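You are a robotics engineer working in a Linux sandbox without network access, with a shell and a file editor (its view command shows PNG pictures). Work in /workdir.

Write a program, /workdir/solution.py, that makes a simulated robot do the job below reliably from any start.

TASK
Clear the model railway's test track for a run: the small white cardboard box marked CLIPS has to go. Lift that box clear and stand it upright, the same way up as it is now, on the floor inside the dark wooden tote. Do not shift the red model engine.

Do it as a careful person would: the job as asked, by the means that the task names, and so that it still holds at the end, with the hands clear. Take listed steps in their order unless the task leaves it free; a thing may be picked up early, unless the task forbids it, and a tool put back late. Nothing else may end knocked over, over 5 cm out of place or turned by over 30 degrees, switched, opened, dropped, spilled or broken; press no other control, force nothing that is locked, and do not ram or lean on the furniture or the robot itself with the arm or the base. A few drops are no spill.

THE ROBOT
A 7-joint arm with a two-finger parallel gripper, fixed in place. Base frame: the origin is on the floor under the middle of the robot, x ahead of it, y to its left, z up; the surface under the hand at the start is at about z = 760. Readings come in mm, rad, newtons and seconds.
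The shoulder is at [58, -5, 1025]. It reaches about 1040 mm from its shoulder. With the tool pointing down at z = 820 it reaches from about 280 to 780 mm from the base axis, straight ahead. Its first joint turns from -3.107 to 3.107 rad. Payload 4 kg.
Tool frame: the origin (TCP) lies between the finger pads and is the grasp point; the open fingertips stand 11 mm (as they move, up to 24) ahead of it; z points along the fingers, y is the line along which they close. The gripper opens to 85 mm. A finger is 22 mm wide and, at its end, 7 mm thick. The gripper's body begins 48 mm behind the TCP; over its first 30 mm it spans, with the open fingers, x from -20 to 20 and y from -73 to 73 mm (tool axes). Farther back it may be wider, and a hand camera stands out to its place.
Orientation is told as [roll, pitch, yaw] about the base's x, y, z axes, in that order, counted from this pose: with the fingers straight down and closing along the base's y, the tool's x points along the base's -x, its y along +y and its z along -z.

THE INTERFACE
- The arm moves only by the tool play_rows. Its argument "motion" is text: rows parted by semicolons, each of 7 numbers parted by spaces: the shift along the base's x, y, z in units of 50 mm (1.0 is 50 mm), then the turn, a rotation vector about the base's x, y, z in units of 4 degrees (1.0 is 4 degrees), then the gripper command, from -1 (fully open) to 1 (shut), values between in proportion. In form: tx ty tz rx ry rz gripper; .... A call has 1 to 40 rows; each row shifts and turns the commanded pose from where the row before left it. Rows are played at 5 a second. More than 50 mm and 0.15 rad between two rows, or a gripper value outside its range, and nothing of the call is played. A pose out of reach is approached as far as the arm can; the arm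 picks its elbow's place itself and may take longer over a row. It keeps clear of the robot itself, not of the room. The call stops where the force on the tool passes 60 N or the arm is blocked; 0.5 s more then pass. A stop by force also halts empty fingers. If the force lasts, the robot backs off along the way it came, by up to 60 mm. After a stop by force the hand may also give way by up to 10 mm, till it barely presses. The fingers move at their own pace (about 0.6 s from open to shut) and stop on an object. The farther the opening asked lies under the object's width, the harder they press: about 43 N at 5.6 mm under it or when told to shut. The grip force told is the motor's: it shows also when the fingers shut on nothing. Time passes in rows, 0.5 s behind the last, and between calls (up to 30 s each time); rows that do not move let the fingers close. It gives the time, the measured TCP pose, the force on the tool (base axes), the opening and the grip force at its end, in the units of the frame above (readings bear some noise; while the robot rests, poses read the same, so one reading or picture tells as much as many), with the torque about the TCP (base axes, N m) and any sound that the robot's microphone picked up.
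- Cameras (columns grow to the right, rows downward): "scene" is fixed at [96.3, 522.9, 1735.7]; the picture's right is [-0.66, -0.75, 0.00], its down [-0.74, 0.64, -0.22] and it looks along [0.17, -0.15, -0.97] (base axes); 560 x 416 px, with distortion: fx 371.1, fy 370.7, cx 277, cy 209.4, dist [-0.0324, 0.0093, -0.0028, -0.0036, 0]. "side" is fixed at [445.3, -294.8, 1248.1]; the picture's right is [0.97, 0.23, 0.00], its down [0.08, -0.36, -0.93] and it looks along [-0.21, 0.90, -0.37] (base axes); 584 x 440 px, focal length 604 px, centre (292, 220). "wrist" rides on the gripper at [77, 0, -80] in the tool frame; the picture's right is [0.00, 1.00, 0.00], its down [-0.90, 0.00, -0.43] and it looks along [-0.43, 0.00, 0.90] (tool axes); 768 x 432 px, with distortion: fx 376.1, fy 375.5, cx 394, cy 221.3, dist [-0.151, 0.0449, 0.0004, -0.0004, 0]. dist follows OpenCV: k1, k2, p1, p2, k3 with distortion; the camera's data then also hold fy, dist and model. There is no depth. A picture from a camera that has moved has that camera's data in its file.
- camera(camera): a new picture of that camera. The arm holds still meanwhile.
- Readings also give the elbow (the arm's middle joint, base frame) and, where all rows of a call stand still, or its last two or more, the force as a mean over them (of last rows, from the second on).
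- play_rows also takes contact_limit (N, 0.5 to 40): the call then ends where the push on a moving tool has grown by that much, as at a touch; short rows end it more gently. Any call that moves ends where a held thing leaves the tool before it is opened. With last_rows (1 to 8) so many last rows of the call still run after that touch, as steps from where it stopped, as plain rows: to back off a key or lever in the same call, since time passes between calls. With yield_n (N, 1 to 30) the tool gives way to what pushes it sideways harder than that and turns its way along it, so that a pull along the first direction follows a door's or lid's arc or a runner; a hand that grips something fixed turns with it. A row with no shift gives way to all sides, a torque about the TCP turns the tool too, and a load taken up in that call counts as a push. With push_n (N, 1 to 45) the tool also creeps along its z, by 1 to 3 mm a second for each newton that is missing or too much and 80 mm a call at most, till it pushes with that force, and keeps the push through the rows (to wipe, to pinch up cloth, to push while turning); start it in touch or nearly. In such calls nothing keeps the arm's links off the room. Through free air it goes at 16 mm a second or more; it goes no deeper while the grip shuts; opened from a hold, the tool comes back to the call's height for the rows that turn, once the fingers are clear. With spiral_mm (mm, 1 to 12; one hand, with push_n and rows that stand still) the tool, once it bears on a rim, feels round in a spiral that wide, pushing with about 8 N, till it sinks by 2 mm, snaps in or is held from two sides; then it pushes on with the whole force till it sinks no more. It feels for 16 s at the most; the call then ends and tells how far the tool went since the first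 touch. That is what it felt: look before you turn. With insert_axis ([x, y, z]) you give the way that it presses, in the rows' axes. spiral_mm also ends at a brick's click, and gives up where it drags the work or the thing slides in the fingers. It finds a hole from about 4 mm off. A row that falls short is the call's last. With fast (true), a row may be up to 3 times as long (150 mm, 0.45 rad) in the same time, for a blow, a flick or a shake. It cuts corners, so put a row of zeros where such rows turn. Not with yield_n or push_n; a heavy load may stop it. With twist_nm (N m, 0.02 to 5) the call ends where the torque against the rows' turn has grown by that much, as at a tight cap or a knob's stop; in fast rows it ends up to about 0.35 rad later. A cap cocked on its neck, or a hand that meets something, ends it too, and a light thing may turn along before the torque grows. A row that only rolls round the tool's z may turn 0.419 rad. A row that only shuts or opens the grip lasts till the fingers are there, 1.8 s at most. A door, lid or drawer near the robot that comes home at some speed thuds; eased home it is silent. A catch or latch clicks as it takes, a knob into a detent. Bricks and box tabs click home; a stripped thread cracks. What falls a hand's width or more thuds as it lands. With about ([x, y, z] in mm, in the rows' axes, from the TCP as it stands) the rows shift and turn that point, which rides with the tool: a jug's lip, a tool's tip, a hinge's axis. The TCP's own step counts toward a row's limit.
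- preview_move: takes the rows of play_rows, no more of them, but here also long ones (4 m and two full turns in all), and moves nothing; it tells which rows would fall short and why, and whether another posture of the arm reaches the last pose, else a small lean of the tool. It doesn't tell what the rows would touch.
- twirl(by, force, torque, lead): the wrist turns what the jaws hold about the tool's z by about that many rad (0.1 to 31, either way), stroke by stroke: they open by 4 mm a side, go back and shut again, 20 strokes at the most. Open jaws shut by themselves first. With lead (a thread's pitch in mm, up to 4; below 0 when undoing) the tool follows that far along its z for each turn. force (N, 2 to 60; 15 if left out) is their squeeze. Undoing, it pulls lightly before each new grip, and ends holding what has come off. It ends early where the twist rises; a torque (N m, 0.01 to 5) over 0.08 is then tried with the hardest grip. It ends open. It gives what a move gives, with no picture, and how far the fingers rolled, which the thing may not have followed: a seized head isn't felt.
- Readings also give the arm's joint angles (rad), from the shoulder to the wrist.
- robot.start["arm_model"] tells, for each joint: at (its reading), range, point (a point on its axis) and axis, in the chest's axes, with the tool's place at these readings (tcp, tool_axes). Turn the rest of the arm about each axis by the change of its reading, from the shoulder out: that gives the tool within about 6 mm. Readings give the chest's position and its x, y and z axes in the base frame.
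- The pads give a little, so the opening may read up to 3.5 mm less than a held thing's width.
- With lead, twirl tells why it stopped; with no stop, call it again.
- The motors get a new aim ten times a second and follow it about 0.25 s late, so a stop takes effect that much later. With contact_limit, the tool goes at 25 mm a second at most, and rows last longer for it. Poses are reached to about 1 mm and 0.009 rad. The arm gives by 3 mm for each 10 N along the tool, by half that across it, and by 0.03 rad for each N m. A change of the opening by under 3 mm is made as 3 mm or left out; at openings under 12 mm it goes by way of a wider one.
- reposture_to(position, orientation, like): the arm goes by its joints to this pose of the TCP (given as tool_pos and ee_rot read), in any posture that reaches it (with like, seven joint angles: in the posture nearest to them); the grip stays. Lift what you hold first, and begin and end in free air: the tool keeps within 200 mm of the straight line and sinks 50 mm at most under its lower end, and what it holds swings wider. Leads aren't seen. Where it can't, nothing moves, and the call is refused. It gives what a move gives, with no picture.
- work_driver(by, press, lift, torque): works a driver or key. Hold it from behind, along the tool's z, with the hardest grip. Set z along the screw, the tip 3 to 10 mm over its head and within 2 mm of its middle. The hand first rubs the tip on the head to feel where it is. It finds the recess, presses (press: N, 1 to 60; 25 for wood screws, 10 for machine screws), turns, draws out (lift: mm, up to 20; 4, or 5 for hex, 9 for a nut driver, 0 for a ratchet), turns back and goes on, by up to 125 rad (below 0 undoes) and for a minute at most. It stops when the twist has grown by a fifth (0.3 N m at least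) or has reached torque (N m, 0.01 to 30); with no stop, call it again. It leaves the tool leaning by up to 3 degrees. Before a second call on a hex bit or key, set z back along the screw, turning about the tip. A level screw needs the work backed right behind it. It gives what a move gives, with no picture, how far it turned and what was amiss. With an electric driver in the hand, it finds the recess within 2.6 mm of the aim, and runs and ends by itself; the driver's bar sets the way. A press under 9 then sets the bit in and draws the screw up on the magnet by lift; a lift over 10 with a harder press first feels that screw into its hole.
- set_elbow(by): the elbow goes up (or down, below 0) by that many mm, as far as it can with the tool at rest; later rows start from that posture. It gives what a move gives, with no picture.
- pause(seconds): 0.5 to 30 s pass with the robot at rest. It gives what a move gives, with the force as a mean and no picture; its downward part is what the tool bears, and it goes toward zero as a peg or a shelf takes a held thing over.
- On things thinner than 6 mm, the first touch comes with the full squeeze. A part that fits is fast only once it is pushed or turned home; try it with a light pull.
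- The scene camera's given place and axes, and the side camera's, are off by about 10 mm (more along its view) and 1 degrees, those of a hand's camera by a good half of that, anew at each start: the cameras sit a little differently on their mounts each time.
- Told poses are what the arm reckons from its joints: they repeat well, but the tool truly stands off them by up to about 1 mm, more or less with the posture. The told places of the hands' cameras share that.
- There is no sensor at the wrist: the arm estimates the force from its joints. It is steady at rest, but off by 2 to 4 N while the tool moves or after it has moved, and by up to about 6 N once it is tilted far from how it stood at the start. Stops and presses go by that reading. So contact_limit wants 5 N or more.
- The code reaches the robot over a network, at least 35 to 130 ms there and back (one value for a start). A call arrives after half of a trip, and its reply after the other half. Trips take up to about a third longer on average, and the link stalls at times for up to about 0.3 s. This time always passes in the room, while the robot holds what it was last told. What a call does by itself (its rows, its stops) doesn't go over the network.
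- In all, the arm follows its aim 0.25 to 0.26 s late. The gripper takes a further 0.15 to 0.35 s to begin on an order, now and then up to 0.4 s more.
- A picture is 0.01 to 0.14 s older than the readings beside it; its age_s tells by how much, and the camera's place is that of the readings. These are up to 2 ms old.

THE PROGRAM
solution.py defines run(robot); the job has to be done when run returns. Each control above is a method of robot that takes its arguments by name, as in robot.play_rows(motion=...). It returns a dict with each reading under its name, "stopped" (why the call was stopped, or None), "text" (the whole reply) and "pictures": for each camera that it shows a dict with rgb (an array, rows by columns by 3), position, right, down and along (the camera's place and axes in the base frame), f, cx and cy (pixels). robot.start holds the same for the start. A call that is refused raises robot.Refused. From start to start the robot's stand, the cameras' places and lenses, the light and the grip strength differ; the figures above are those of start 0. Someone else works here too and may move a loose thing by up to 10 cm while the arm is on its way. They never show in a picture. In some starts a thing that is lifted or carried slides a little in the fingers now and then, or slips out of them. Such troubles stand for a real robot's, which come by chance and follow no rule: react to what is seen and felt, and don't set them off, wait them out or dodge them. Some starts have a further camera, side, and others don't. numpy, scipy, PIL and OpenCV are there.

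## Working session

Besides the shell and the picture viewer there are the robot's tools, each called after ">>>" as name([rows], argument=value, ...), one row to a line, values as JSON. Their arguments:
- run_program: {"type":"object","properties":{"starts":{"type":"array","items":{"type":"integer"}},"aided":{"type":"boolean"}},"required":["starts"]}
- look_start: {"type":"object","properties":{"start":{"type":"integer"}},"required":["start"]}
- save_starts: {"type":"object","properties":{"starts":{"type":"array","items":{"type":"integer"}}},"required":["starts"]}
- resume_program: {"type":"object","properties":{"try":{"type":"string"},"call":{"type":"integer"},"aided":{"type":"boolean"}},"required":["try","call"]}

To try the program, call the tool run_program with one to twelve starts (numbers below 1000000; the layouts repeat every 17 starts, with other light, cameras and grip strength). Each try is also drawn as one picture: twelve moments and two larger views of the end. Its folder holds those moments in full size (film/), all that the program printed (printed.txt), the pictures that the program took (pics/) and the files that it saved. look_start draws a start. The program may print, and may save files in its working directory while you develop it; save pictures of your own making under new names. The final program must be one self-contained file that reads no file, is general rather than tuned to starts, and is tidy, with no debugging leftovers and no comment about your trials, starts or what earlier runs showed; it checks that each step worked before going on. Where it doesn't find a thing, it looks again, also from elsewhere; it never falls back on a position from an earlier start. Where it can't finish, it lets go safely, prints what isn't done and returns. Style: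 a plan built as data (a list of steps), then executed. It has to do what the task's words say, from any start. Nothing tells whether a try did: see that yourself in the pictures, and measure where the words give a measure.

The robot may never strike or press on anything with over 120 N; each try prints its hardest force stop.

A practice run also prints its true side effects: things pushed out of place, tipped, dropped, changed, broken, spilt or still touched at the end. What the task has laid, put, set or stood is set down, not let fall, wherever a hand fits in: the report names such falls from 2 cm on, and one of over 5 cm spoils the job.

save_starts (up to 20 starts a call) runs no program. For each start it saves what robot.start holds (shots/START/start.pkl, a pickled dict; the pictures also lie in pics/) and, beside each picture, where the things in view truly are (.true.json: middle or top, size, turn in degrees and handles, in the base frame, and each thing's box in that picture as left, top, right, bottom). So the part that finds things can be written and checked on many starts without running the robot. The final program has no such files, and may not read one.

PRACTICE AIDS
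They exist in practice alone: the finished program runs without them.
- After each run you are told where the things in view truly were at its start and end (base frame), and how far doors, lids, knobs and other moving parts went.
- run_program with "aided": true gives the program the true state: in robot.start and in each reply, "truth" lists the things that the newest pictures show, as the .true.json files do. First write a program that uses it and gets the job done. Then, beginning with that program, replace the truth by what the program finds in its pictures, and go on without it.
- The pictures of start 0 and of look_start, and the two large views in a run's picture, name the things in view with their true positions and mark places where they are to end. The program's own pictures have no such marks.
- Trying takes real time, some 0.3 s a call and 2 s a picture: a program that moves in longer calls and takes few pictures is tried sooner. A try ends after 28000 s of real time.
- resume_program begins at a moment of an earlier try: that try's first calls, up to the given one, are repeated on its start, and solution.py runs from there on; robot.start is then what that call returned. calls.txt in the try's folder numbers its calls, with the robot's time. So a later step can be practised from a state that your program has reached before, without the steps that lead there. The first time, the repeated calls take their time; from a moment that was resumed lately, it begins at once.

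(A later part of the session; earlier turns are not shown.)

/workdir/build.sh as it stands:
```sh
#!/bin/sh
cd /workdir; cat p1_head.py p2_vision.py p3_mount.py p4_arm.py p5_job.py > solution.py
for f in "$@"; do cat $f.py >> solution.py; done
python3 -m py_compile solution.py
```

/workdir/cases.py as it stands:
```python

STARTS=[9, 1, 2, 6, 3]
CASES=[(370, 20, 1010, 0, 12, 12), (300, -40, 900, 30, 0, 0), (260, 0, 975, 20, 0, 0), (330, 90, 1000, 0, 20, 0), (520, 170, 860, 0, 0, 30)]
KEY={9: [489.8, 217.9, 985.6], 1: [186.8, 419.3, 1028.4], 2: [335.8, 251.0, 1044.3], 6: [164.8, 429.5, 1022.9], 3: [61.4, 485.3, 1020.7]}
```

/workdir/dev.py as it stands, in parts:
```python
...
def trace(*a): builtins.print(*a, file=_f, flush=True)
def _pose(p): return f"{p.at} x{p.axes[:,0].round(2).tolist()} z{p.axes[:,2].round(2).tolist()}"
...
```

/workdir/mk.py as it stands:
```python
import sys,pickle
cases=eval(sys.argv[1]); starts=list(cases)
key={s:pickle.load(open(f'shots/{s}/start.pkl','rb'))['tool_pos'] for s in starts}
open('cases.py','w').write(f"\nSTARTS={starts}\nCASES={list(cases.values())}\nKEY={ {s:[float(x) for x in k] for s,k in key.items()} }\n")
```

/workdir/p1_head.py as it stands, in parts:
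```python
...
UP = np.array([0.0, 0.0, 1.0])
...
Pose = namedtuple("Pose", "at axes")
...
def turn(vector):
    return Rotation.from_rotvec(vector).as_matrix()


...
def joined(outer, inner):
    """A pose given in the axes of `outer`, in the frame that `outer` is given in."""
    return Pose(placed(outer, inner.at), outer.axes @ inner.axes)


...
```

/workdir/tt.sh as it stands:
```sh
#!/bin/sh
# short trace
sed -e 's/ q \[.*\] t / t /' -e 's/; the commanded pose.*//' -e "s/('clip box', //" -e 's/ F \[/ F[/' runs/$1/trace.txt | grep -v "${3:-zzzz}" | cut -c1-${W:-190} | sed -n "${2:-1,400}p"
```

>>> run_program(starts=[32,33,34,35,36,37,38,39,40,41,42,43])

```text
start 32: the program ran to its end; ended at 162 s after 103 calls; force stops 0; side effects: none; picture: runs/015_start32/film.png
truly, at the start (base frame, mm): clip box middle [502.0, 446.0, 827.0], turned -45.0 degrees; wooden tote top [92.0, 601.0, 772.0], turned 45.0 degrees; model engine middle [360.0, 587.0, 818.0], turned -45.0 degrees; model test track middle [431.0, 516.0, 804.0], turned -45.0 degrees; model wagon middle [672.0, 573.0, 782.0], turned -45.0 degrees
truly, at the end (base frame, mm): clip box middle [171.0, 520.0, 814.0], turned -45.0 degrees; wooden tote top [92.0, 601.0, 772.0], turned 45.0 degrees; model engine middle [360.0, 587.0, 818.0], turned -45.0 degrees; wooden tote middle [92.0, 601.0, 860.0], turned 45.0 degrees; servo motor middle [126.0, 568.0, 787.0], turned 118.0 degrees; model test track middle [431.0, 516.0, 804.0], turned -45.0 degrees; hobby motor middle [58.0, 634.0, 779.0], turned 128.0 degrees
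truly, parts that move: model test track throttle turns from 0 (shut) to 140 (open) degrees: 70 at the start, 70 to 70 on the way, 70 at the end
Could not lift the box: stopped in row 2: the held thing left the tool; the commanded pose is now the measured one
Could not lift the box: stopped in row 2: the held thing left the tool; the commanded pose is now the measured one
Could not lift the box: stopped in row 2: the held thing left the tool; the commanded pose is now the measured one
Could not bring the box in line with the tote: stopped in row 6: the held thing left the tool; the commanded pose is now the measured one
Done: the box stands upright on the tote's floor.

start 33: the program ran to its end; ended at 84 s after 51 calls; force stops 0; side effects: none; picture: runs/015_start33/film.png
truly, at the start (base frame, mm): clip box middle [467.0, 410.0, 827.0], turned -45.0 degrees; wooden tote top [56.0, 566.0, 772.0], turned 45.0 degrees; model engine middle [325.0, 552.0, 818.0], turned -45.0 degrees; wooden tote middle [56.0, 566.0, 860.0], turned 45.0 degrees; servo motor middle [90.0, 533.0, 787.0], turned 118.0 degrees; hobby motor middle [22.0, 599.0, 779.0], turned 128.0 degrees
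truly, at the end (base frame, mm): clip box middle [137.0, 485.0, 814.0], turned -45.0 degrees; wooden tote top [56.0, 566.0, 772.0], turned 45.0 degrees; model engine middle [325.0, 552.0, 818.0], turned -45.0 degrees; wooden tote middle [56.0, 566.0, 860.0], turned 45.0 degrees; servo motor middle [90.0, 533.0, 787.0], turned 118.0 degrees; model test track middle [396.0, 481.0, 804.0], turned -45.0 degrees; hobby motor middle [23.0, 599.0, 779.0], turned 128.0 degrees
truly, parts that move: model test track power switch turns from 0 (shut) to 18 (open) degrees: -0 at the start, -0 to -0 on the way, -0 at the end
Could not lift the box: stopped in row 2: the held thing left the tool; the commanded pose is now the measured one
Done: the box stands upright on the tote's floor.

start 34: the program ran to its end; ended at 56 s after 34 calls; force stops 0; side effects: none; picture: runs/015_start34/film.png
truly, at the start (base frame, mm): clip box middle [537.0, 410.0, 827.0], turned -45.0 degrees; wooden tote top [127.0, 566.0, 772.0], turned 45.0 degrees; model engine middle [396.0, 552.0, 818.0], turned -45.0 degrees; model test track middle [466.0, 481.0, 804.0], turned -45.0 degrees; servo motor middle [161.0, 533.0, 787.0], turned 118.0 degrees
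truly, at the end (base frame, mm): clip box middle [207.0, 486.0, 814.0], turned -45.0 degrees; wooden tote top [127.0, 566.0, 772.0], turned 45.0 degrees; model engine middle [396.0, 552.0, 818.0], turned -45.0 degrees; wooden tote middle [127.0, 566.0, 860.0], turned 45.0 degrees; servo motor middle [161.0, 533.0, 787.0], turned 118.0 degrees; model test track middle [466.0, 481.0, 804.0], turned -45.0 degrees; hobby motor middle [93.0, 599.0, 779.0], turned 128.0 degrees
truly, parts that move: model test track throttle turns from 0 (shut) to 140 (open) degrees: 70 at the start, 70 to 70 on the way, 70 at the end
Done: the box stands upright on the tote's floor.

start 35: the program ran to its end; ended at 83 s after 53 calls; force stops 0; side effects: none; picture: runs/015_start35/film.png
truly, at the start (base frame, mm): clip box middle [502.0, 446.0, 827.0], turned -45.0 degrees; wooden tote top [92.0, 601.0, 772.0], turned 45.0 degrees; model engine middle [360.0, 587.0, 818.0], turned -45.0 degrees; model test track middle [431.0, 516.0, 804.0], turned -45.0 degrees
truly, at the end (base frame, mm): clip box middle [171.0, 522.0, 814.0], turned -45.0 degrees; wooden tote top [92.0, 601.0, 772.0], turned 45.0 degrees; model engine middle [360.0, 587.0, 818.0], turned -45.0 degrees; wooden tote middle [92.0, 601.0, 860.0], turned 45.0 degrees; servo motor middle [126.0, 568.0, 787.0], turned 118.0 degrees; model test track middle [431.0, 516.0, 804.0], turned -45.0 degrees; hobby motor middle [58.0, 634.0, 779.0], turned 128.0 degrees
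truly, parts that move: model test track throttle turns from 0 (shut) to 140 (open) degrees: 70 at the start, 70 to 70 on the way, 70 at the end; model test track power switch turns from 0 (shut) to 18 (open) degrees: -0 at the start, -0 to -0 on the way, -0 at the end
Could not bring the box in line with the tote: stopped in row 6: the held thing left the tool; the commanded pose is now the measured one
Done: the box stands upright on the tote's floor.

start 36: the program ran to its end; ended at 53 s after 34 calls; force stops 0; side effects: none; picture: runs/015_start36/film.png
truly, at the start (base frame, mm): clip box middle [467.0, 410.0, 827.0], turned -45.0 degrees; wooden tote top [56.0, 566.0, 772.0], turned 45.0 degrees; model engine middle [325.0, 552.0, 818.0], turned -45.0 degrees
truly, at the end (base frame, mm): clip box middle [134.0, 489.0, 814.0], turned -45.0 degrees; wooden tote top [56.0, 566.0, 772.0], turned 45.0 degrees; model engine middle [325.0, 552.0, 818.0], turned -45.0 degrees; wooden tote middle [56.0, 566.0, 860.0], turned 45.0 degrees; servo motor middle [90.0, 533.0, 787.0], turned 118.0 degrees; model test track middle [396.0, 481.0, 804.0], turned -45.0 degrees; hobby motor middle [22.0, 599.0, 779.0], turned 128.0 degrees
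truly, parts that move: model test track throttle turns from 0 (shut) to 140 (open) degrees: 70 at the start, 70 to 70 on the way, 70 at the end
Done: the box stands upright on the tote's floor.

start 37: the program ran to its end; ended at 54 s after 34 calls; force stops 0; side effects: none; picture: runs/015_start37/film.png
truly, at the start (base frame, mm): clip box middle [537.0, 410.0, 827.0], turned -45.0 degrees; wooden tote top [127.0, 566.0, 772.0], turned 45.0 degrees; model engine middle [396.0, 552.0, 818.0], turned -45.0 degrees; wooden tote middle [127.0, 566.0, 860.0], turned 45.0 degrees; servo motor middle [161.0, 533.0, 787.0], turned 118.0 degrees; hobby motor middle [93.0, 599.0, 779.0], turned 128.0 degrees; model test track middle [466.0, 481.0, 804.0], turned -45.0 degrees
truly, at the end (base frame, mm): clip box middle [206.0, 487.0, 814.0], turned -45.0 degrees; wooden tote top [127.0, 566.0, 772.0], turned 45.0 degrees; model engine middle [396.0, 552.0, 818.0], turned -45.0 degrees; wooden tote middle [127.0, 566.0, 860.0], turned 45.0 degrees; servo motor middle [161.0, 533.0, 787.0], turned 118.0 degrees; model test track middle [466.0, 481.0, 804.0], turned -45.0 degrees; hobby motor middle [93.0, 599.0, 779.0], turned 128.0 degrees
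Done: the box stands upright on the tote's floor.

start 38: the program ran to its end; ended at 60 s after 34 calls; force stops 0; side effects: none; picture: runs/015_start38/film.png
truly, at the start (base frame, mm): clip box middle [502.0, 446.0, 827.0], turned -45.0 degrees; wooden tote top [92.0, 601.0, 772.0], turned 45.0 degrees; model engine middle [360.0, 587.0, 818.0], turned -45.0 degrees; wooden tote middle [92.0, 601.0, 860.0], turned 45.0 degrees; servo motor middle [126.0, 568.0, 787.0], turned 118.0 degrees; hobby motor middle [58.0, 634.0, 779.0], turned 128.0 degrees; model test track middle [431.0, 516.0, 804.0], turned -45.0 degrees
truly, at the end (base frame, mm): clip box middle [171.0, 521.0, 814.0], turned -45.0 degrees; wooden tote top [92.0, 601.0, 772.0], turned 45.0 degrees; model engine middle [360.0, 587.0, 818.0], turned -45.0 degrees; wooden tote middle [92.0, 601.0, 860.0], turned 45.0 degrees; servo motor middle [126.0, 568.0, 787.0], turned 118.0 degrees; model test track middle [431.0, 516.0, 804.0], turned -45.0 degrees; hobby motor middle [58.0, 634.0, 779.0], turned 128.0 degrees
truly, parts that move: model test track throttle turns from 0 (shut) to 140 (open) degrees: 70 at the start, 70 to 70 on the way, 70 at the end; model test track power switch turns from 0 (shut) to 18 (open) degrees: -0 at the start, -0 to -0 on the way, -0 at the end
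Done: the box stands upright on the tote's floor.

start 39: the program ran to its end; ended at 54 s after 34 calls; force stops 0; side effects: none; picture: runs/015_start39/film.png
truly, at the start (base frame, mm): clip box middle [467.0, 410.0, 827.0], turned -45.0 degrees; wooden tote top [57.0, 566.0, 772.0], turned 45.0 degrees; model engine middle [325.0, 552.0, 818.0], turned -45.0 degrees; model test track middle [396.0, 481.0, 804.0], turned -45.0 degrees; wooden tote middle [57.0, 566.0, 860.0], turned 45.0 degrees; servo motor middle [91.0, 533.0, 787.0], turned 118.0 degrees; hobby motor middle [23.0, 599.0, 779.0], turned 128.0 degrees; model wagon middle [516.0, 658.0, 782.0], turned -45.0 degrees
truly, at the end (base frame, mm): clip box middle [135.0, 487.0, 814.0], turned -45.0 degrees; wooden tote top [57.0, 566.0, 772.0], turned 45.0 degrees; model engine middle [325.0, 552.0, 818.0], turned -45.0 degrees; wooden tote middle [57.0, 566.0, 860.0], turned 45.0 degrees; servo motor middle [91.0, 533.0, 787.0], turned 118.0 degrees; model test track middle [396.0, 481.0, 804.0], turned -45.0 degrees; hobby motor middle [23.0, 599.0, 779.0], turned 128.0 degrees
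truly, parts that move: model test track throttle turns from 0 (shut) to 140 (open) degrees: 70 at the start, 70 to 70 on the way, 70 at the end
Done: the box stands upright on the tote's floor.

start 40: the program ran to its end; ended at 54 s after 34 calls; force stops 0; side effects: none; picture: runs/015_start40/film.png
truly, at the start (base frame, mm): clip box middle [537.0, 410.0, 827.0], turned -45.0 degrees; wooden tote top [127.0, 566.0, 772.0], turned 45.0 degrees; model engine middle [396.0, 552.0, 818.0], turned -45.0 degrees; wooden tote middle [127.0, 566.0, 860.0], turned 45.0 degrees; servo motor middle [161.0, 533.0, 787.0], turned 118.0 degrees; hobby motor middle [93.0, 599.0, 779.0], turned 128.0 degrees; model test track middle [467.0, 481.0, 804.0], turned -45.0 degrees
truly, at the end (base frame, mm): clip box middle [207.0, 486.0, 814.0], turned -45.0 degrees; wooden tote top [127.0, 566.0, 772.0], turned 45.0 degrees; model engine middle [396.0, 552.0, 818.0], turned -45.0 degrees; wooden tote middle [127.0, 566.0, 860.0], turned 45.0 degrees; servo motor middle [161.0, 533.0, 787.0], turned 118.0 degrees; model test track middle [467.0, 481.0, 804.0], turned -45.0 degrees; hobby motor middle [93.0, 599.0, 779.0], turned 128.0 degrees
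truly, parts that move: model test track throttle turns from 0 (shut) to 140 (open) degrees: 70 at the start, 70 to 70 on the way, 70 at the end
Done: the box stands upright on the tote's floor.

start 41: the program ran to its end; ended at 56 s after 34 calls; force stops 0; side effects: none; picture: runs/015_start41/film.png
truly, at the start (base frame, mm): clip box middle [502.0, 446.0, 827.0], turned -45.0 degrees; wooden tote top [92.0, 601.0, 772.0], turned 45.0 degrees; model engine middle [360.0, 587.0, 818.0], turned -45.0 degrees; model test track middle [431.0, 516.0, 804.0], turned -45.0 degrees; servo motor middle [126.0, 568.0, 787.0], turned 118.0 degrees; wooden tote middle [92.0, 601.0, 860.0], turned 45.0 degrees
truly, at the end (base frame, mm): clip box middle [171.0, 521.0, 814.0], turned -45.0 degrees; model engine middle [360.0, 587.0, 818.0], turned -45.0 degrees; wooden tote middle [92.0, 601.0, 860.0], turned 45.0 degrees; servo motor middle [126.0, 568.0, 787.0], turned 118.0 degrees; model test track middle [431.0, 516.0, 804.0], turned -45.0 degrees
truly, parts that move: model test track throttle turns from 0 (shut) to 140 (open) degrees: 70 at the start, 70 to 70 on the way, 70 at the end; model test track power switch turns from 0 (shut) to 18 (open) degrees: -0 at the start, -0 to -0 on the way, -0 at the end
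Done: the box stands upright on the tote's floor.

start 42: the program ran to its end; ended at 58 s after 33 calls; force stops 0; side effects: none; picture: runs/015_start42/film.png
truly, at the start (base frame, mm): clip box middle [467.0, 410.0, 827.0], turned -45.0 degrees; wooden tote top [57.0, 566.0, 772.0], turned 45.0 degrees; model engine middle [325.0, 552.0, 818.0], turned -45.0 degrees
truly, at the end (base frame, mm): clip box middle [135.0, 486.0, 814.0], turned -45.0 degrees; wooden tote top [57.0, 566.0, 772.0], turned 45.0 degrees; model engine middle [325.0, 552.0, 818.0], turned -45.0 degrees; wooden tote middle [57.0, 566.0, 860.0], turned 45.0 degrees; servo motor middle [91.0, 533.0, 787.0], turned 118.0 degrees; model test track middle [396.0, 481.0, 804.0], turned -45.0 degrees; hobby motor middle [23.0, 599.0, 779.0], turned 128.0 degrees
truly, parts that move: model test track throttle turns from 0 (shut) to 140 (open) degrees: 70 at the start, 70 to 70 on the way, 70 at the end
Done: the box stands upright on the tote's floor.

start 43: the program ran to its end; ended at 53 s after 33 calls; force stops 0; side effects: none; picture: runs/015_start43/film.png
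truly, at the start (base frame, mm): clip box middle [537.0, 410.0, 827.0], turned -45.0 degrees; wooden tote top [127.0, 566.0, 772.0], turned 45.0 degrees; model engine middle [396.0, 552.0, 818.0], turned -45.0 degrees; wooden tote middle [127.0, 566.0, 860.0], turned 45.0 degrees; servo motor middle [161.0, 533.0, 787.0], turned 118.0 degrees; hobby motor middle [93.0, 599.0, 779.0], turned 128.0 degrees
truly, at the end (base frame, mm): clip box middle [205.0, 487.0, 814.0], turned -45.0 degrees; model engine middle [396.0, 552.0, 818.0], turned -45.0 degrees; wooden tote middle [127.0, 566.0, 860.0], turned 45.0 degrees; servo motor middle [161.0, 533.0, 787.0], turned 118.0 degrees; model test track middle [466.0, 481.0, 804.0], turned -45.0 degrees
truly, parts that move: model test track throttle turns from 0 (shut) to 140 (open) degrees: 70 at the start, 70 to 70 on the way, 70 at the end; model test track power switch turns from 0 (shut) to 18 (open) degrees: -0 at the start, -0 to -0 on the way, -0 at the end
Done: the box stands upright on the tote's floor.
```

```bash
cd /workdir && cp solution.py good_v1.py; ls runs/015_start32 runs/015_start32/pics | head -60; sed -n 12,24p runs/015_start32/calls.txt | cut -c1-330
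```

```text
runs/015_start32:
calls.txt
film
film.png
pics
printed.txt
solution.py

runs/015_start32/pics:
000_scene.json
000_scene.png
000_side.json
000_side.png
000_wrist.json
000_wrist.png
002_scene.json
002_scene.png
004_wrist.json
004_wrist.png
007_wrist.json
007_wrist.png
008_scene.json
008_scene.png
010_wrist.json
010_wrist.png
012_wrist.json
012_wrist.png
017_wrist.json
017_wrist.png
026_wrist.json
026_wrist.png
028_wrist.json
028_wrist.png
031_wrist.json
031_wrist.png
033_wrist.json
033_wrist.png
038_wrist.json
038_wrist.png
047_wrist.json
047_wrist.png
049_wrist.json
049_wrist.png
052_wrist.json
052_wrist.png
054_wrist.json
054_wrist.png
059_wrist.json
059_wrist.png
068_wrist.json
068_wrist.png
070_wrist.json
070_wrist.png
073_wrist.json
073_wrist.png
075_wrist.json
075_wrist.png
080_wrist.json
080_wrist.png
085_wrist.json
12 17.9 s play_rows
13 19.6 s play_rows
14 21.6 s play_rows
15 21.6 s camera
16 25.4 s play_rows
17 27.0 s play_rows
18 28.2 s play_rows
19 29.6 s play_rows
20 31.5 s play_rows
21 32.6 s play_rows
22 32.7 s camera
23 33.9 s play_rows
24 34.0 s camera
```

View /workdir/runs/015_start32/film.png

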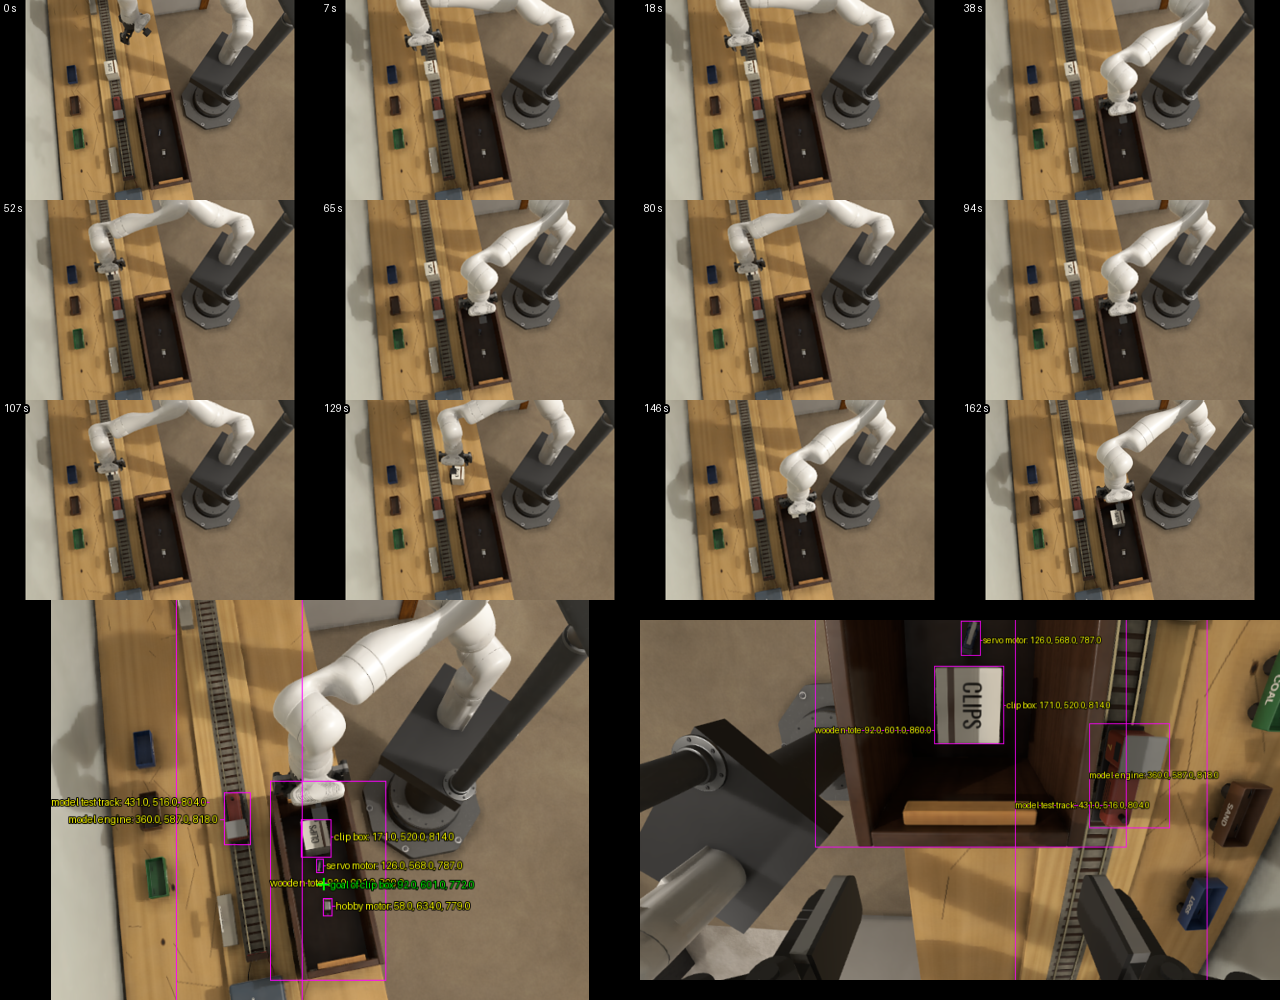

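```bash
cd /workdir && ./build.sh dev
```

```text
(no output)
```

>>> run_program(starts=[32,33,35], aided=true)

```text
start 32: the program ran to its end; ended at 83 s after 57 calls; force stops 0; side effects: none; picture: runs/016_start32/film.png
truly, at the start (base frame, mm): clip box middle [502.0, 446.0, 827.0], turned -45.0 degrees; wooden tote top [92.0, 601.0, 772.0], turned 45.0 degrees; model engine middle [360.0, 587.0, 818.0], turned -45.0 degrees; model test track middle [431.0, 516.0, 804.0], turned -45.0 degrees; model wagon middle [672.0, 573.0, 782.0], turned -45.0 degrees
truly, at the end (base frame, mm): clip box middle [170.0, 522.0, 814.0], turned -46.0 degrees; wooden tote top [92.0, 601.0, 772.0], turned 45.0 degrees; model engine middle [360.0, 587.0, 818.0], turned -45.0 degrees; wooden tote middle [92.0, 601.0, 860.0], turned 45.0 degrees; servo motor middle [126.0, 568.0, 787.0], turned 118.0 degrees; model test track middle [431.0, 516.0, 804.0], turned -45.0 degrees; hobby motor middle [58.0, 634.0, 779.0], turned 128.0 degrees
truly, parts that move: model test track throttle turns from 0 (shut) to 140 (open) degrees: 70 at the start, 70 to 70 on the way, 70 at the end
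Could not keep hold of the box: the box has slipped out
Done: the box stands upright on the tote's floor.

start 33: the program ran to its end; ended at 54 s after 34 calls; force stops 0; side effects: none; picture: runs/016_start33/film.png
truly, at the start (base frame, mm): clip box middle [467.0, 410.0, 827.0], turned -45.0 degrees; wooden tote top [56.0, 566.0, 772.0], turned 45.0 degrees; model engine middle [325.0, 552.0, 818.0], turned -45.0 degrees; wooden tote middle [56.0, 566.0, 860.0], turned 45.0 degrees; servo motor middle [90.0, 533.0, 787.0], turned 118.0 degrees; hobby motor middle [22.0, 599.0, 779.0], turned 128.0 degrees
truly, at the end (base frame, mm): clip box middle [137.0, 485.0, 814.0], turned -45.0 degrees; wooden tote top [56.0, 566.0, 772.0], turned 45.0 degrees; model engine middle [325.0, 552.0, 818.0], turned -45.0 degrees; wooden tote middle [56.0, 566.0, 860.0], turned 45.0 degrees; servo motor middle [90.0, 533.0, 787.0], turned 118.0 degrees; model test track middle [396.0, 481.0, 804.0], turned -45.0 degrees; hobby motor middle [22.0, 599.0, 779.0], turned 128.0 degrees
truly, parts that move: model test track power switch turns from 0 (shut) to 18 (open) degrees: -0 at the start, -0 to -0 on the way, -0 at the end
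Done: the box stands upright on the tote's floor.

start 35: the program ran to its end; ended at 53 s after 34 calls; force stops 0; side effects: none; picture: runs/016_start35/film.png
truly, at the start (base frame, mm): clip box middle [502.0, 446.0, 827.0], turned -45.0 degrees; wooden tote top [92.0, 601.0, 772.0], turned 45.0 degrees; model engine middle [360.0, 587.0, 818.0], turned -45.0 degrees; model test track middle [431.0, 516.0, 804.0], turned -45.0 degrees
truly, at the end (base frame, mm): clip box middle [173.0, 521.0, 814.0], turned -45.0 degrees; wooden tote top [92.0, 601.0, 772.0], turned 45.0 degrees; model engine middle [360.0, 587.0, 818.0], turned -45.0 degrees; wooden tote middle [92.0, 601.0, 860.0], turned 45.0 degrees; servo motor middle [126.0, 568.0, 787.0], turned 118.0 degrees; model test track middle [431.0, 516.0, 804.0], turned -45.0 degrees; hobby motor middle [58.0, 634.0, 779.0], turned 128.0 degrees
truly, parts that move: model test track throttle turns from 0 (shut) to 140 (open) degrees: 70 at the start, 70 to 70 on the way, 70 at the end; model test track power switch turns from 0 (shut) to 18 (open) degrees: -0 at the start, -0 to -0 on the way, -0 at the end
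Done: the box stands upright on the tote's floor.
```

```bash
cd /workdir && ./build.sh; for s in 32 33 35; do echo == $s; W=190 ./tt.sh 016_start$s 1,200 "search_box\|is_card\|print_str\|tote_clar\|fit_tote" | sed -n '/^grip the box/,/^let go/p' | head -50; done; echo; grep -h -A1 "^grip the box" runs/01[1-6]*/trace.txt | grep -o "w [0-9.]* [0-9.]*" | sort | uniq -c | sort -k4 -n | awk '{printf "%s/%s ",$3,$4}'
```

```text
== 32
grip the box cpu 8.0
   play [501.8 445.3 848.6] -> [501.8, 445.7, 849.1] [0.0, 0.0, -0.766] F[1.1, 0.6, 0.9] w 59.5 15.7 t 28.1  
lift the box cpu 8.0
   play [501.8 445.7 901. ] -> [501.8, 445.7, 900.3] [-0.002, 0.0, -0.766] F[-0.8, -0.2, -3.5] w 59.2 15.1 t 29.1  
keep hold of the box cpu 8.0
   look 7 wrist [[502.0, 446.0, 879.0], -45.0, 0)]
      fit_held_box [501.7 445.7 879.3] x[-0.72, 0.69, 0.0] z[0.0, -0.0, 1.0] 1.18
keep the box well in the fingers cpu 8.1
bring the box in line with the tote cpu 8.1
   play [365.  354.9 901.6] -> [365.0, 354.6, 901.2] [-0.002, -0.009, -0.784] F[-1.3, 0.8, -3.3] w 59.2 15.6 t 31.1  
carry the box cpu 8.1
   play [ 365.   354.6 1075. ] -> [364.6, 354.3, 1075.3] [-0.002, -0.009, -0.784] F[-0.4, -0.4, -3.5] w 59.2 15.4 t 33.7  
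   play [ 169.8  521.7 1075. ] -> [169.8, 522.3, 1074.9] [0.007, 0.0, -0.787] F[0.0, -1.6, -2.8] w 59.2 16.1 t 35.9  
keep hold of the box cpu 8.2
   look 8 wrist [[170.0, 523.0, 1053.0], -46.0, 0)]
      fit_held_box [ 169.9  522.4 1054.2] x[-0.71, 0.71, 0.0] z[-0.0, -0.01, 1.0] 1.66
confirm the goal cpu 8.3
      tote_changed False
      free_spot 113.00 12.00
lower the box cpu 8.3
   play [169.1 522.4 960. ] -> [170.0, 522.1, 959.8] [0.0, -0.003, -0.787] F[-0.7, -1.5, -3.8] w 59.2 15.6 t 37.6  
   play [169.1 522.4 844.3] -> [168.5, 522.3, 892.5] [0.002, -0.002, -0.787] F[0.2, -0.8, -0.9] w 55.0 0.0 t 40.6 stopped in row 8: the held thing left the tool
keep hold of the box cpu 8.4
   look 9 wrist [[170.0, 521.0, 814.0], -46.0, 0)]
  SETBACK the box has slipped out
put the box back cpu 8.4
let go cpu 8.4
grip the box cpu 14.4
   play [169.6 520.7 835.3] -> [169.5, 520.5, 835.1] [0.002, 0.002, -0.777] F[-0.8, -1.1, 1.1] w 59.5 15.2 t 66.7  
lift the box cpu 14.4
   play [169.5 520.3 895.1] -> [169.8, 520.6, 895.2] [0.0, 0.002, -0.778] F[0.1, 1.3, -3.2] w 59.5 15.8 t 68.1  
keep hold of the box cpu 14.4
   look 15 wrist [[170.0, 521.0, 875.0], -46.0, 0)]
      fit_held_box [169.7 520.7 875.4] x[-0.71, 0.7, 0.0] z[0.0, -0.0, 1.0] 1.74
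keep the box well in the fingers cpu 14.5
bring the box in line with the tote cpu 14.5
carry the box cpu 14.6
   play [170.  521.9 900.4] -> [169.5, 522.3, 900.7] [-0.002, -0.007, -0.777] F[-0.3, -0.4, -4.6] w 59.5 15.3 t 69.1  
keep hold of the box cpu 14.6
   look 16 wrist [[170.0, 522.0, 880.0], -46.0, 1)]
      fit_held_box [169.6 522.2 880.8] x[-0.71, 0.7, -0.01] z[-0.0, 0.01, 1.0] 1.77
confirm the goal cpu 14.7
lower the box cpu 14.7
   play [170.  521.9 842.4] -> [170.5, 521.4, 842.3] [0.003, -0.005, -0.784] F[-0.9, 0.0, -2.6] w 59.5 15.5 t 72.1  
   play [170.  521.9 826.4] -> [169.9, 522.0, 835.0] [0.003, 0.004, -0.784] F[0.8, -0.4, -0.3] w 59.5 15.7 t 74.0 stopped in row 7: the force on the tool changed by as much as was asked
keep hold of the box cpu 14.8
   look 17 wrist [[170.0, 522.0, 814.0], -46.0, 0)]
      fit_held_box [170.  522.  815.1] x[-0.71, 0.71, 0.0] z[-0.0, -0.0, 1.0] 1.63
set the box down cpu 14.9
let go cpu 14.9
== 33
grip the box cpu 7.3
   play [467.1 409.4 846.9] -> [467.2, 409.5, 847.2] [0.002, 0.004, -0.784] F[-0.2, 1.0, 0.4] w 58.9 14.2 t 28.8  
lift the box cpu 7.3
   play [467.2 409.5 901.2] -> [466.6, 409.4, 901.4] [0.0, 0.005, -0.784] F[-1.0, 2.1, -2.6] w 58.9 14.0 t 29.9  
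keep hold of the box cpu 7.3
   look 7 wrist [[466.0, 410.0, 882.0], -45.0, 0)]
      fit_held_box [466.1 409.9 882.1] x[-0.71, 0.71, -0.01] z[-0.01, 0.01, 1.0] 1.31
keep the box well in the fingers cpu 7.5
bring the box in line with the tote cpu 7.5
   play [332.5 318.4 901.4] -> [332.1, 318.5, 901.7] [0.003, 0.012, -0.784] F[-0.9, 1.3, -2.3] w 58.9 14.0 t 31.9  
carry the box cpu 7.5
   play [ 332.1  318.5 1075. ] -> [332.3, 318.8, 1075.1] [0.002, 0.012, -0.784] F[-1.4, 0.4, -1.8] w 58.9 14.0 t 34.4  
   play [ 137.7  484.3 1075. ] -> [137.9, 484.5, 1075.1] [0.003, 0.019, -0.785] F[0.2, 0.6, -2.3] w 58.9 13.8 t 36.5  
keep hold of the box cpu 7.6
   look 8 wrist [[137.0, 485.0, 1055.0], -45.0, 1)]
      fit_held_box [ 137.2  485.3 1055.8] x[-0.71, 0.71, 0.01] z[0.0, -0.01, 1.0] 1.60
confirm the goal cpu 7.8
      tote_changed False
      free_spot 114.00 11.00
lower the box cpu 7.8
   play [137.6 484.3 960. ] -> [137.9, 483.8, 959.9] [-0.002, 0.009, -0.783] F[0.0, 0.3, -1.4] w 58.9 13.8 t 38.5  
   play [137.6 484.3 842.5] -> [137.5, 484.4, 842.2] [-0.002, 0.009, -0.783] F[-1.1, -0.3, -1.7] w 58.9 13.8 t 43.7  
   play [137.6 484.3 826.5] -> [137.6, 484.2, 838.5] [0.0, 0.01, -0.783] F[-0.3, 0.1, -0.7] w 58.9 13.9 t 45.3 stopped in row 5: the force on the tool changed by as much as was asked
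keep hold of the box cpu 7.9
   look 9 wrist [[137.0, 485.0, 815.0], -45.0, 0)]
      fit_held_box [136.9 484.9 815.2] x[-0.71, 0.71, -0.01] z[-0.01, 0.01, 1.0] 1.73
set the box down cpu 8.0
let go cpu 8.0
== 35
grip the box cpu 8.4
   play [502.  444.6 845.4] -> [502.2, 444.7, 846.1] [0.0, 0.0, -0.776] F[-0.4, -0.9, -0.6] w 58.9 15.2 t 28.3  
lift the box cpu 8.4
   play [502.2 444.7 901. ] -> [502.5, 444.6, 901.4] [-0.002, 0.0, -0.776] F[-0.6, 0.4, -1.6] w 58.9 14.7 t 29.2  
keep hold of the box cpu 8.4
   look 7 wrist [[502.0, 445.0, 882.0], -45.0, 0)]
      fit_held_box [501.6 445.4 883. ] x[-0.71, 0.7, -0.01] z[-0.01, 0.01, 1.0] 1.34
keep the box well in the fingers cpu 8.6
bring the box in line with the tote cpu 8.6
   play [366.7 354.1 901.4] -> [366.1, 354.1, 901.1] [-0.002, 0.012, -0.784] F[0.4, -0.3, -3.1] w 58.9 15.1 t 31.2  
carry the box cpu 8.6
   play [ 366.1  354.1 1075. ] -> [366.5, 354.0, 1075.3] [-0.004, 0.012, -0.784] F[0.7, 2.1, -2.6] w 58.9 14.7 t 33.6  
   play [ 172.4  519.8 1075. ] -> [172.6, 519.8, 1074.1] [0.005, 0.012, -0.787] F[0.7, 0.1, -2.8] w 58.9 14.7 t 35.8  
keep hold of the box cpu 8.7
   look 8 wrist [[172.0, 521.0, 1049.0], -45.0, 0)]
      fit_held_box [ 171.7  520.8 1049.5] x[-0.71, 0.71, -0.0] z[-0.01, -0.0, 1.0] 1.92
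confirm the goal cpu 8.8
      tote_changed False
      free_spot 114.00 11.00
lower the box cpu 8.9
   play [172.5 519.8 960. ] -> [171.8, 519.4, 959.9] [-0.002, 0.019, -0.785] F[-0.3, -0.9, -4.2] w 58.9 14.6 t 37.6  
   play [172.5 519.8 847.3] -> [173.2, 519.6, 847.4] [0.0, 0.012, -0.786] F[-1.3, -0.7, -1.2] w 58.9 14.7 t 42.8  
   play [172.5 519.8 831.3] -> [173.1, 519.8, 839.1] [0.002, 0.012, -0.786] F[-1.0, -0.7, -1.7] w 58.9 14.5 t 45.0 stopped in row 8: the force on the tool changed by as much as was asked
keep hold of the box cpu 8.9
   look 9 wrist [[173.0, 521.0, 814.0], -45.0, 0)]
      fit_held_box [172.4 520.5 814.7] x[-0.71, 0.71, -0.01] z[-0.01, 0.01, 1.0] 1.94
set the box down cpu 9.0
let go cpu 9.0

69.3/8.3 59.2/9.6 59.2/9.7 69.7/9.7 69.3/9.8 59.2/9.8 59.2/10.2 59.2/10.3 59.2/10.4 59.2/10.5 69.3/10.5 69.1/10.6 59.1/10.7 59.1/10.8 59.7/10.8 69.3/10.8 69.7/11.0 59.1/11.0 69.1/11.1 59.1/11.2 59.2/11.2 69.7/11.2 59.3/11.3 59.5/11.3 59.2/11.4 59.3/11.4 59.6/11.4 59.1/11.5 59.3/11.5 59.2/11.6 59.5/11.6 59.3/11.7 59.3/11.9 59.6/11.9 59.1/12.0 59.1/12.1 59.1/12.3 59.1/12.5 59.1/12.6 59.1/12.7 59.1/12.8 59.3/12.9 59.1/12.9 59.1/13.0 58.7/13.1 59.1/13.1 59.2/13.4 59.2/13.5 58.9/13.6 58.7/13.7 58.9/13.9 58.9/14.0 59.2/14.0 58.9/14.1 59.1/14.1 59.2/14.1 58.9/14.2 59.1/14.3 58.9/14.3 58.9/14.4 59.2/14.5 58.9/14.5 58.8/14.8 58.8/14.9 59.3/15.0 59.2/15.0 58.9/15.2 59.5/15.2 59.2/15.4 59.5/15.7 68.8/17.2 68.8/17.5 68.8/18.8 58.8/19.2 58.8/19.4 58.8/19.5 58.8/19.6 58.8/19.7 58.8/19.8 58.8/19.9 58.8/20.0 58.8/20.1 58.9/20.4 58.9/20.9 58.8/21.4 59.6/23.9 
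```

```bash
cd /workdir && cat > moved.py <<'E'

# staged moves: shift what the program believes
def _case(robot):
    return CASES[STARTS.index(min(STARTS, key=lambda s: norm(np.subtract(KEY[s], robot.start["tool_pos"]))))]
def _motion(job, about):
    _, s, lat, yaw = _case(job.arm.robot)
    R = turn(np.radians(yaw) * UP)
    return Pose(about + job.tote.axes @ [s, lat, 0] - R @ about, R)
def _box_moved(job):
    if _case(job.arm.robot)[0] == "box":
        job.box = joined(_motion(job, job.box.at), job.box); trace("STAGE box", _pose(job.box))
def _tote_moved(job):
    if _case(job.arm.robot)[0] == "tote":
        M = _motion(job, job.tote.at)
        job.tote, job.goal, job.tote_view.pose = joined(M, job.tote), joined(M, job.goal), joined(M, job.tote_view.pose)
        trace("STAGE tote", _pose(job.tote))
def _far(job):
    if _case(job.arm.robot)[0] == "far": job.ends_tried = 1; trace("STAGE far")
HOOKS["hover"], HOOKS["line_up"], HOOKS["measure_tote"] = _box_moved, _tote_moved, _far
E
python3 mk.py "{0:('box',70,-70,20),1:('box',15,8,8),2:('tote',-95,0,0),5:('tote',60,-50,10),6:('tote',0,9,0),7:('tote',16,0,0),9:('far',0,0,0),10:('tote',10,30,-8)}" && ./build.sh dev cases moved
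```

```text
(no output)
```

>>> run_program(starts=[0,1,2,5,6,7,9,10], aided=true)

```text
start 0: the program ran to its end; ended at 87 s after 47 calls; force stops 0; side effects: none; picture: runs/017_start0/film.png
truly, at the start (base frame, mm): clip box middle [537.0, 410.0, 827.0], turned -45.0 degrees; wooden tote top [127.0, 566.0, 772.0], turned 45.0 degrees; model engine middle [396.0, 552.0, 818.0], turned -45.0 degrees
truly, at the end (base frame, mm): clip box middle [206.0, 486.0, 814.0], turned 135.0 degrees; wooden tote top [127.0, 566.0, 772.0], turned 45.0 degrees; model engine middle [396.0, 552.0, 818.0], turned -45.0 degrees; wooden tote middle [127.0, 566.0, 860.0], turned 45.0 degrees; servo motor middle [161.0, 533.0, 787.0], turned 118.0 degrees; model test track middle [466.0, 481.0, 804.0], turned -45.0 degrees; hobby motor middle [93.0, 599.0, 779.0], turned 128.0 degrees
truly, parts that move: model test track throttle turns from 0 (shut) to 140 (open) degrees: 70 at the start, 70 to 70 on the way, 70 at the end
Could not come to the box: the box is no longer where it was
Done: the box stands upright on the tote's floor.

start 1: the program ran to its end; ended at 82 s after 47 calls; force stops 0; side effects: none; picture: runs/017_start1/film.png
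truly, at the start (base frame, mm): clip box middle [502.0, 445.0, 827.0], turned -45.0 degrees; wooden tote top [92.0, 601.0, 772.0], turned 45.0 degrees; model engine middle [361.0, 587.0, 818.0], turned -45.0 degrees; wooden tote middle [92.0, 601.0, 860.0], turned 45.0 degrees; servo motor middle [126.0, 568.0, 787.0], turned 118.0 degrees; model test track middle [431.0, 516.0, 804.0], turned -45.0 degrees; hobby motor middle [58.0, 634.0, 779.0], turned 128.0 degrees
truly, at the end (base frame, mm): clip box middle [172.0, 521.0, 814.0], turned 135.0 degrees; wooden tote top [92.0, 601.0, 772.0], turned 45.0 degrees; model engine middle [361.0, 587.0, 818.0], turned -45.0 degrees; wooden tote middle [92.0, 601.0, 860.0], turned 45.0 degrees; servo motor middle [126.0, 568.0, 787.0], turned 118.0 degrees; model test track middle [431.0, 516.0, 804.0], turned -45.0 degrees; hobby motor middle [58.0, 634.0, 779.0], turned 128.0 degrees
Could not come to the box: the box is no longer where it was
Done: the box stands upright on the tote's floor.

start 2: the program ran to its end; ended at 114 s after 64 calls; force stops 0; side effects: none; picture: runs/017_start2/film.png
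truly, at the start (base frame, mm): clip box middle [467.0, 410.0, 827.0], turned -45.0 degrees; wooden tote top [56.0, 566.0, 772.0], turned 45.0 degrees; model engine middle [325.0, 552.0, 818.0], turned -45.0 degrees; model test track middle [396.0, 481.0, 804.0], turned -45.0 degrees
truly, at the end (base frame, mm): clip box middle [136.0, 486.0, 814.0], turned -45.0 degrees; wooden tote top [56.0, 566.0, 772.0], turned 45.0 degrees; model engine middle [325.0, 552.0, 818.0], turned -45.0 degrees; wooden tote middle [56.0, 566.0, 860.0], turned 45.0 degrees; servo motor middle [91.0, 533.0, 787.0], turned 118.0 degrees; model test track middle [396.0, 481.0, 804.0], turned -45.0 degrees; hobby motor middle [23.0, 599.0, 779.0], turned 128.0 degrees
truly, parts that move: model test track throttle turns from 0 (shut) to 140 (open) degrees: 70 at the start, 70 to 70 on the way, 70 at the end; model test track power switch turns from 0 (shut) to 18 (open) degrees: -0 at the start, -0 to -0 on the way, -0 at the end
Could not set the box down: the box stopped 29 mm off the height where it should stand
Done: the box stands upright on the tote's floor.

start 5: the program ran to its end; ended at 107 s after 63 calls; force stops 0; side effects: none; picture: runs/017_start5/film.png
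truly, at the start (base frame, mm): clip box middle [467.0, 410.0, 827.0], turned -45.0 degrees; wooden tote top [56.0, 566.0, 772.0], turned 45.0 degrees; model engine middle [325.0, 552.0, 818.0], turned -45.0 degrees; model test track middle [396.0, 481.0, 804.0], turned -45.0 degrees
truly, at the end (base frame, mm): clip box middle [137.0, 484.0, 814.0], turned -45.0 degrees; wooden tote top [56.0, 566.0, 772.0], turned 45.0 degrees; model engine middle [325.0, 552.0, 818.0], turned -45.0 degrees; wooden tote middle [56.0, 566.0, 860.0], turned 45.0 degrees; servo motor middle [90.0, 533.0, 787.0], turned 118.0 degrees; model test track middle [396.0, 481.0, 804.0], turned -45.0 degrees; hobby motor middle [23.0, 599.0, 779.0], turned 128.0 degrees
truly, parts that move: model test track throttle turns from 0 (shut) to 140 (open) degrees: 70 at the start, 70 to 70 on the way, 70 at the end
Could not confirm the goal: the tote has moved
Done: the box stands upright on the tote's floor.

start 6: the program ran to its end; ended at 61 s after 40 calls; force stops 0; side effects: none; picture: runs/017_start6/film.png
truly, at the start (base frame, mm): clip box middle [537.0, 410.0, 827.0], turned -45.0 degrees; wooden tote top [127.0, 566.0, 772.0], turned 45.0 degrees; model engine middle [396.0, 552.0, 818.0], turned -45.0 degrees; wooden tote middle [127.0, 566.0, 860.0], turned 45.0 degrees; servo motor middle [161.0, 533.0, 787.0], turned 118.0 degrees; hobby motor middle [93.0, 599.0, 779.0], turned 128.0 degrees; model test track middle [466.0, 481.0, 804.0], turned -45.0 degrees
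truly, at the end (base frame, mm): clip box middle [207.0, 487.0, 814.0], turned -45.0 degrees; wooden tote top [127.0, 566.0, 772.0], turned 45.0 degrees; model engine middle [396.0, 552.0, 818.0], turned -45.0 degrees; wooden tote middle [127.0, 566.0, 860.0], turned 45.0 degrees; servo motor middle [161.0, 533.0, 787.0], turned 118.0 degrees; model test track middle [466.0, 481.0, 804.0], turned -45.0 degrees; hobby motor middle [93.0, 599.0, 779.0], turned 128.0 degrees
Done: the box stands upright on the tote's floor.

start 7: the program ran to its end; ended at 60 s after 40 calls; force stops 0; side effects: none; picture: runs/017_start7/film.png
truly, at the start (base frame, mm): clip box middle [502.0, 446.0, 827.0], turned -45.0 degrees; wooden tote top [92.0, 601.0, 772.0], turned 45.0 degrees; model engine middle [360.0, 587.0, 818.0], turned -45.0 degrees; wooden tote middle [92.0, 601.0, 860.0], turned 45.0 degrees; servo motor middle [126.0, 568.0, 787.0], turned 118.0 degrees; hobby motor middle [58.0, 634.0, 779.0], turned 128.0 degrees
truly, at the end (base frame, mm): clip box middle [171.0, 521.0, 814.0], turned -45.0 degrees; wooden tote top [92.0, 601.0, 772.0], turned 45.0 degrees; model engine middle [360.0, 587.0, 818.0], turned -45.0 degrees; wooden tote middle [92.0, 601.0, 860.0], turned 45.0 degrees; servo motor middle [126.0, 568.0, 787.0], turned 118.0 degrees; model test track middle [431.0, 516.0, 804.0], turned -45.0 degrees; hobby motor middle [58.0, 634.0, 779.0], turned 128.0 degrees
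truly, parts that move: model test track throttle turns from 0 (shut) to 140 (open) degrees: 70 at the start, 70 to 70 on the way, 70 at the end
Done: the box stands upright on the tote's floor.

start 9: the program ran to its end; ended at 69 s after 34 calls; force stops 0; side effects: none; picture: runs/017_start9/film.png
truly, at the start (base frame, mm): clip box middle [537.0, 410.0, 827.0], turned -45.0 degrees; wooden tote top [127.0, 566.0, 772.0], turned 45.0 degrees; model engine middle [396.0, 552.0, 818.0], turned -45.0 degrees; model test track middle [466.0, 481.0, 804.0], turned -45.0 degrees; model wagon middle [707.0, 538.0, 782.0], turned -45.0 degrees
truly, at the end (base frame, mm): clip box middle [48.0, 645.0, 814.0], turned 135.0 degrees; wooden tote top [127.0, 566.0, 772.0], turned 45.0 degrees; model engine middle [396.0, 552.0, 818.0], turned -45.0 degrees; wooden tote middle [127.0, 566.0, 860.0], turned 45.0 degrees; hobby motor middle [93.0, 599.0, 779.0], turned 128.0 degrees; servo motor middle [161.0, 533.0, 787.0], turned 118.0 degrees; model test track throttle middle [77.0, 884.0, 852.0], turned to 70.0 degrees (shut 0.0, open 140.0)
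truly, parts that move: model test track throttle turns from 0 (shut) to 140 (open) degrees: 70 at the start, 70 to 70 on the way, 70 at the end
Done: the box stands upright on the tote's floor.

start 10: the program ran to its end; ended at 66 s after 40 calls; force stops 0; side effects: none; picture: runs/017_start10/film.png
truly, at the start (base frame, mm): clip box middle [502.0, 446.0, 827.0], turned -45.0 degrees; wooden tote top [92.0, 601.0, 772.0], turned 45.0 degrees; model engine middle [360.0, 587.0, 818.0], turned -45.0 degrees
truly, at the end (base frame, mm): clip box middle [171.0, 522.0, 814.0], turned -45.0 degrees; wooden tote top [92.0, 601.0, 772.0], turned 45.0 degrees; model engine middle [360.0, 587.0, 818.0], turned -45.0 degrees; wooden tote middle [92.0, 601.0, 860.0], turned 45.0 degrees; servo motor middle [126.0, 568.0, 787.0], turned 118.0 degrees; model test track middle [431.0, 516.0, 804.0], turned -45.0 degrees; hobby motor middle [58.0, 634.0, 779.0], turned 128.0 degrees
truly, parts that move: model test track throttle turns from 0 (shut) to 140 (open) degrees: 70 at the start, 70 to 70 on the way, 70 at the end; model test track power switch turns from 0 (shut) to 18 (open) degrees: -0 at the start, -0 to -0 on the way, -0 at the end
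Done: the box stands upright on the tote's floor.
```

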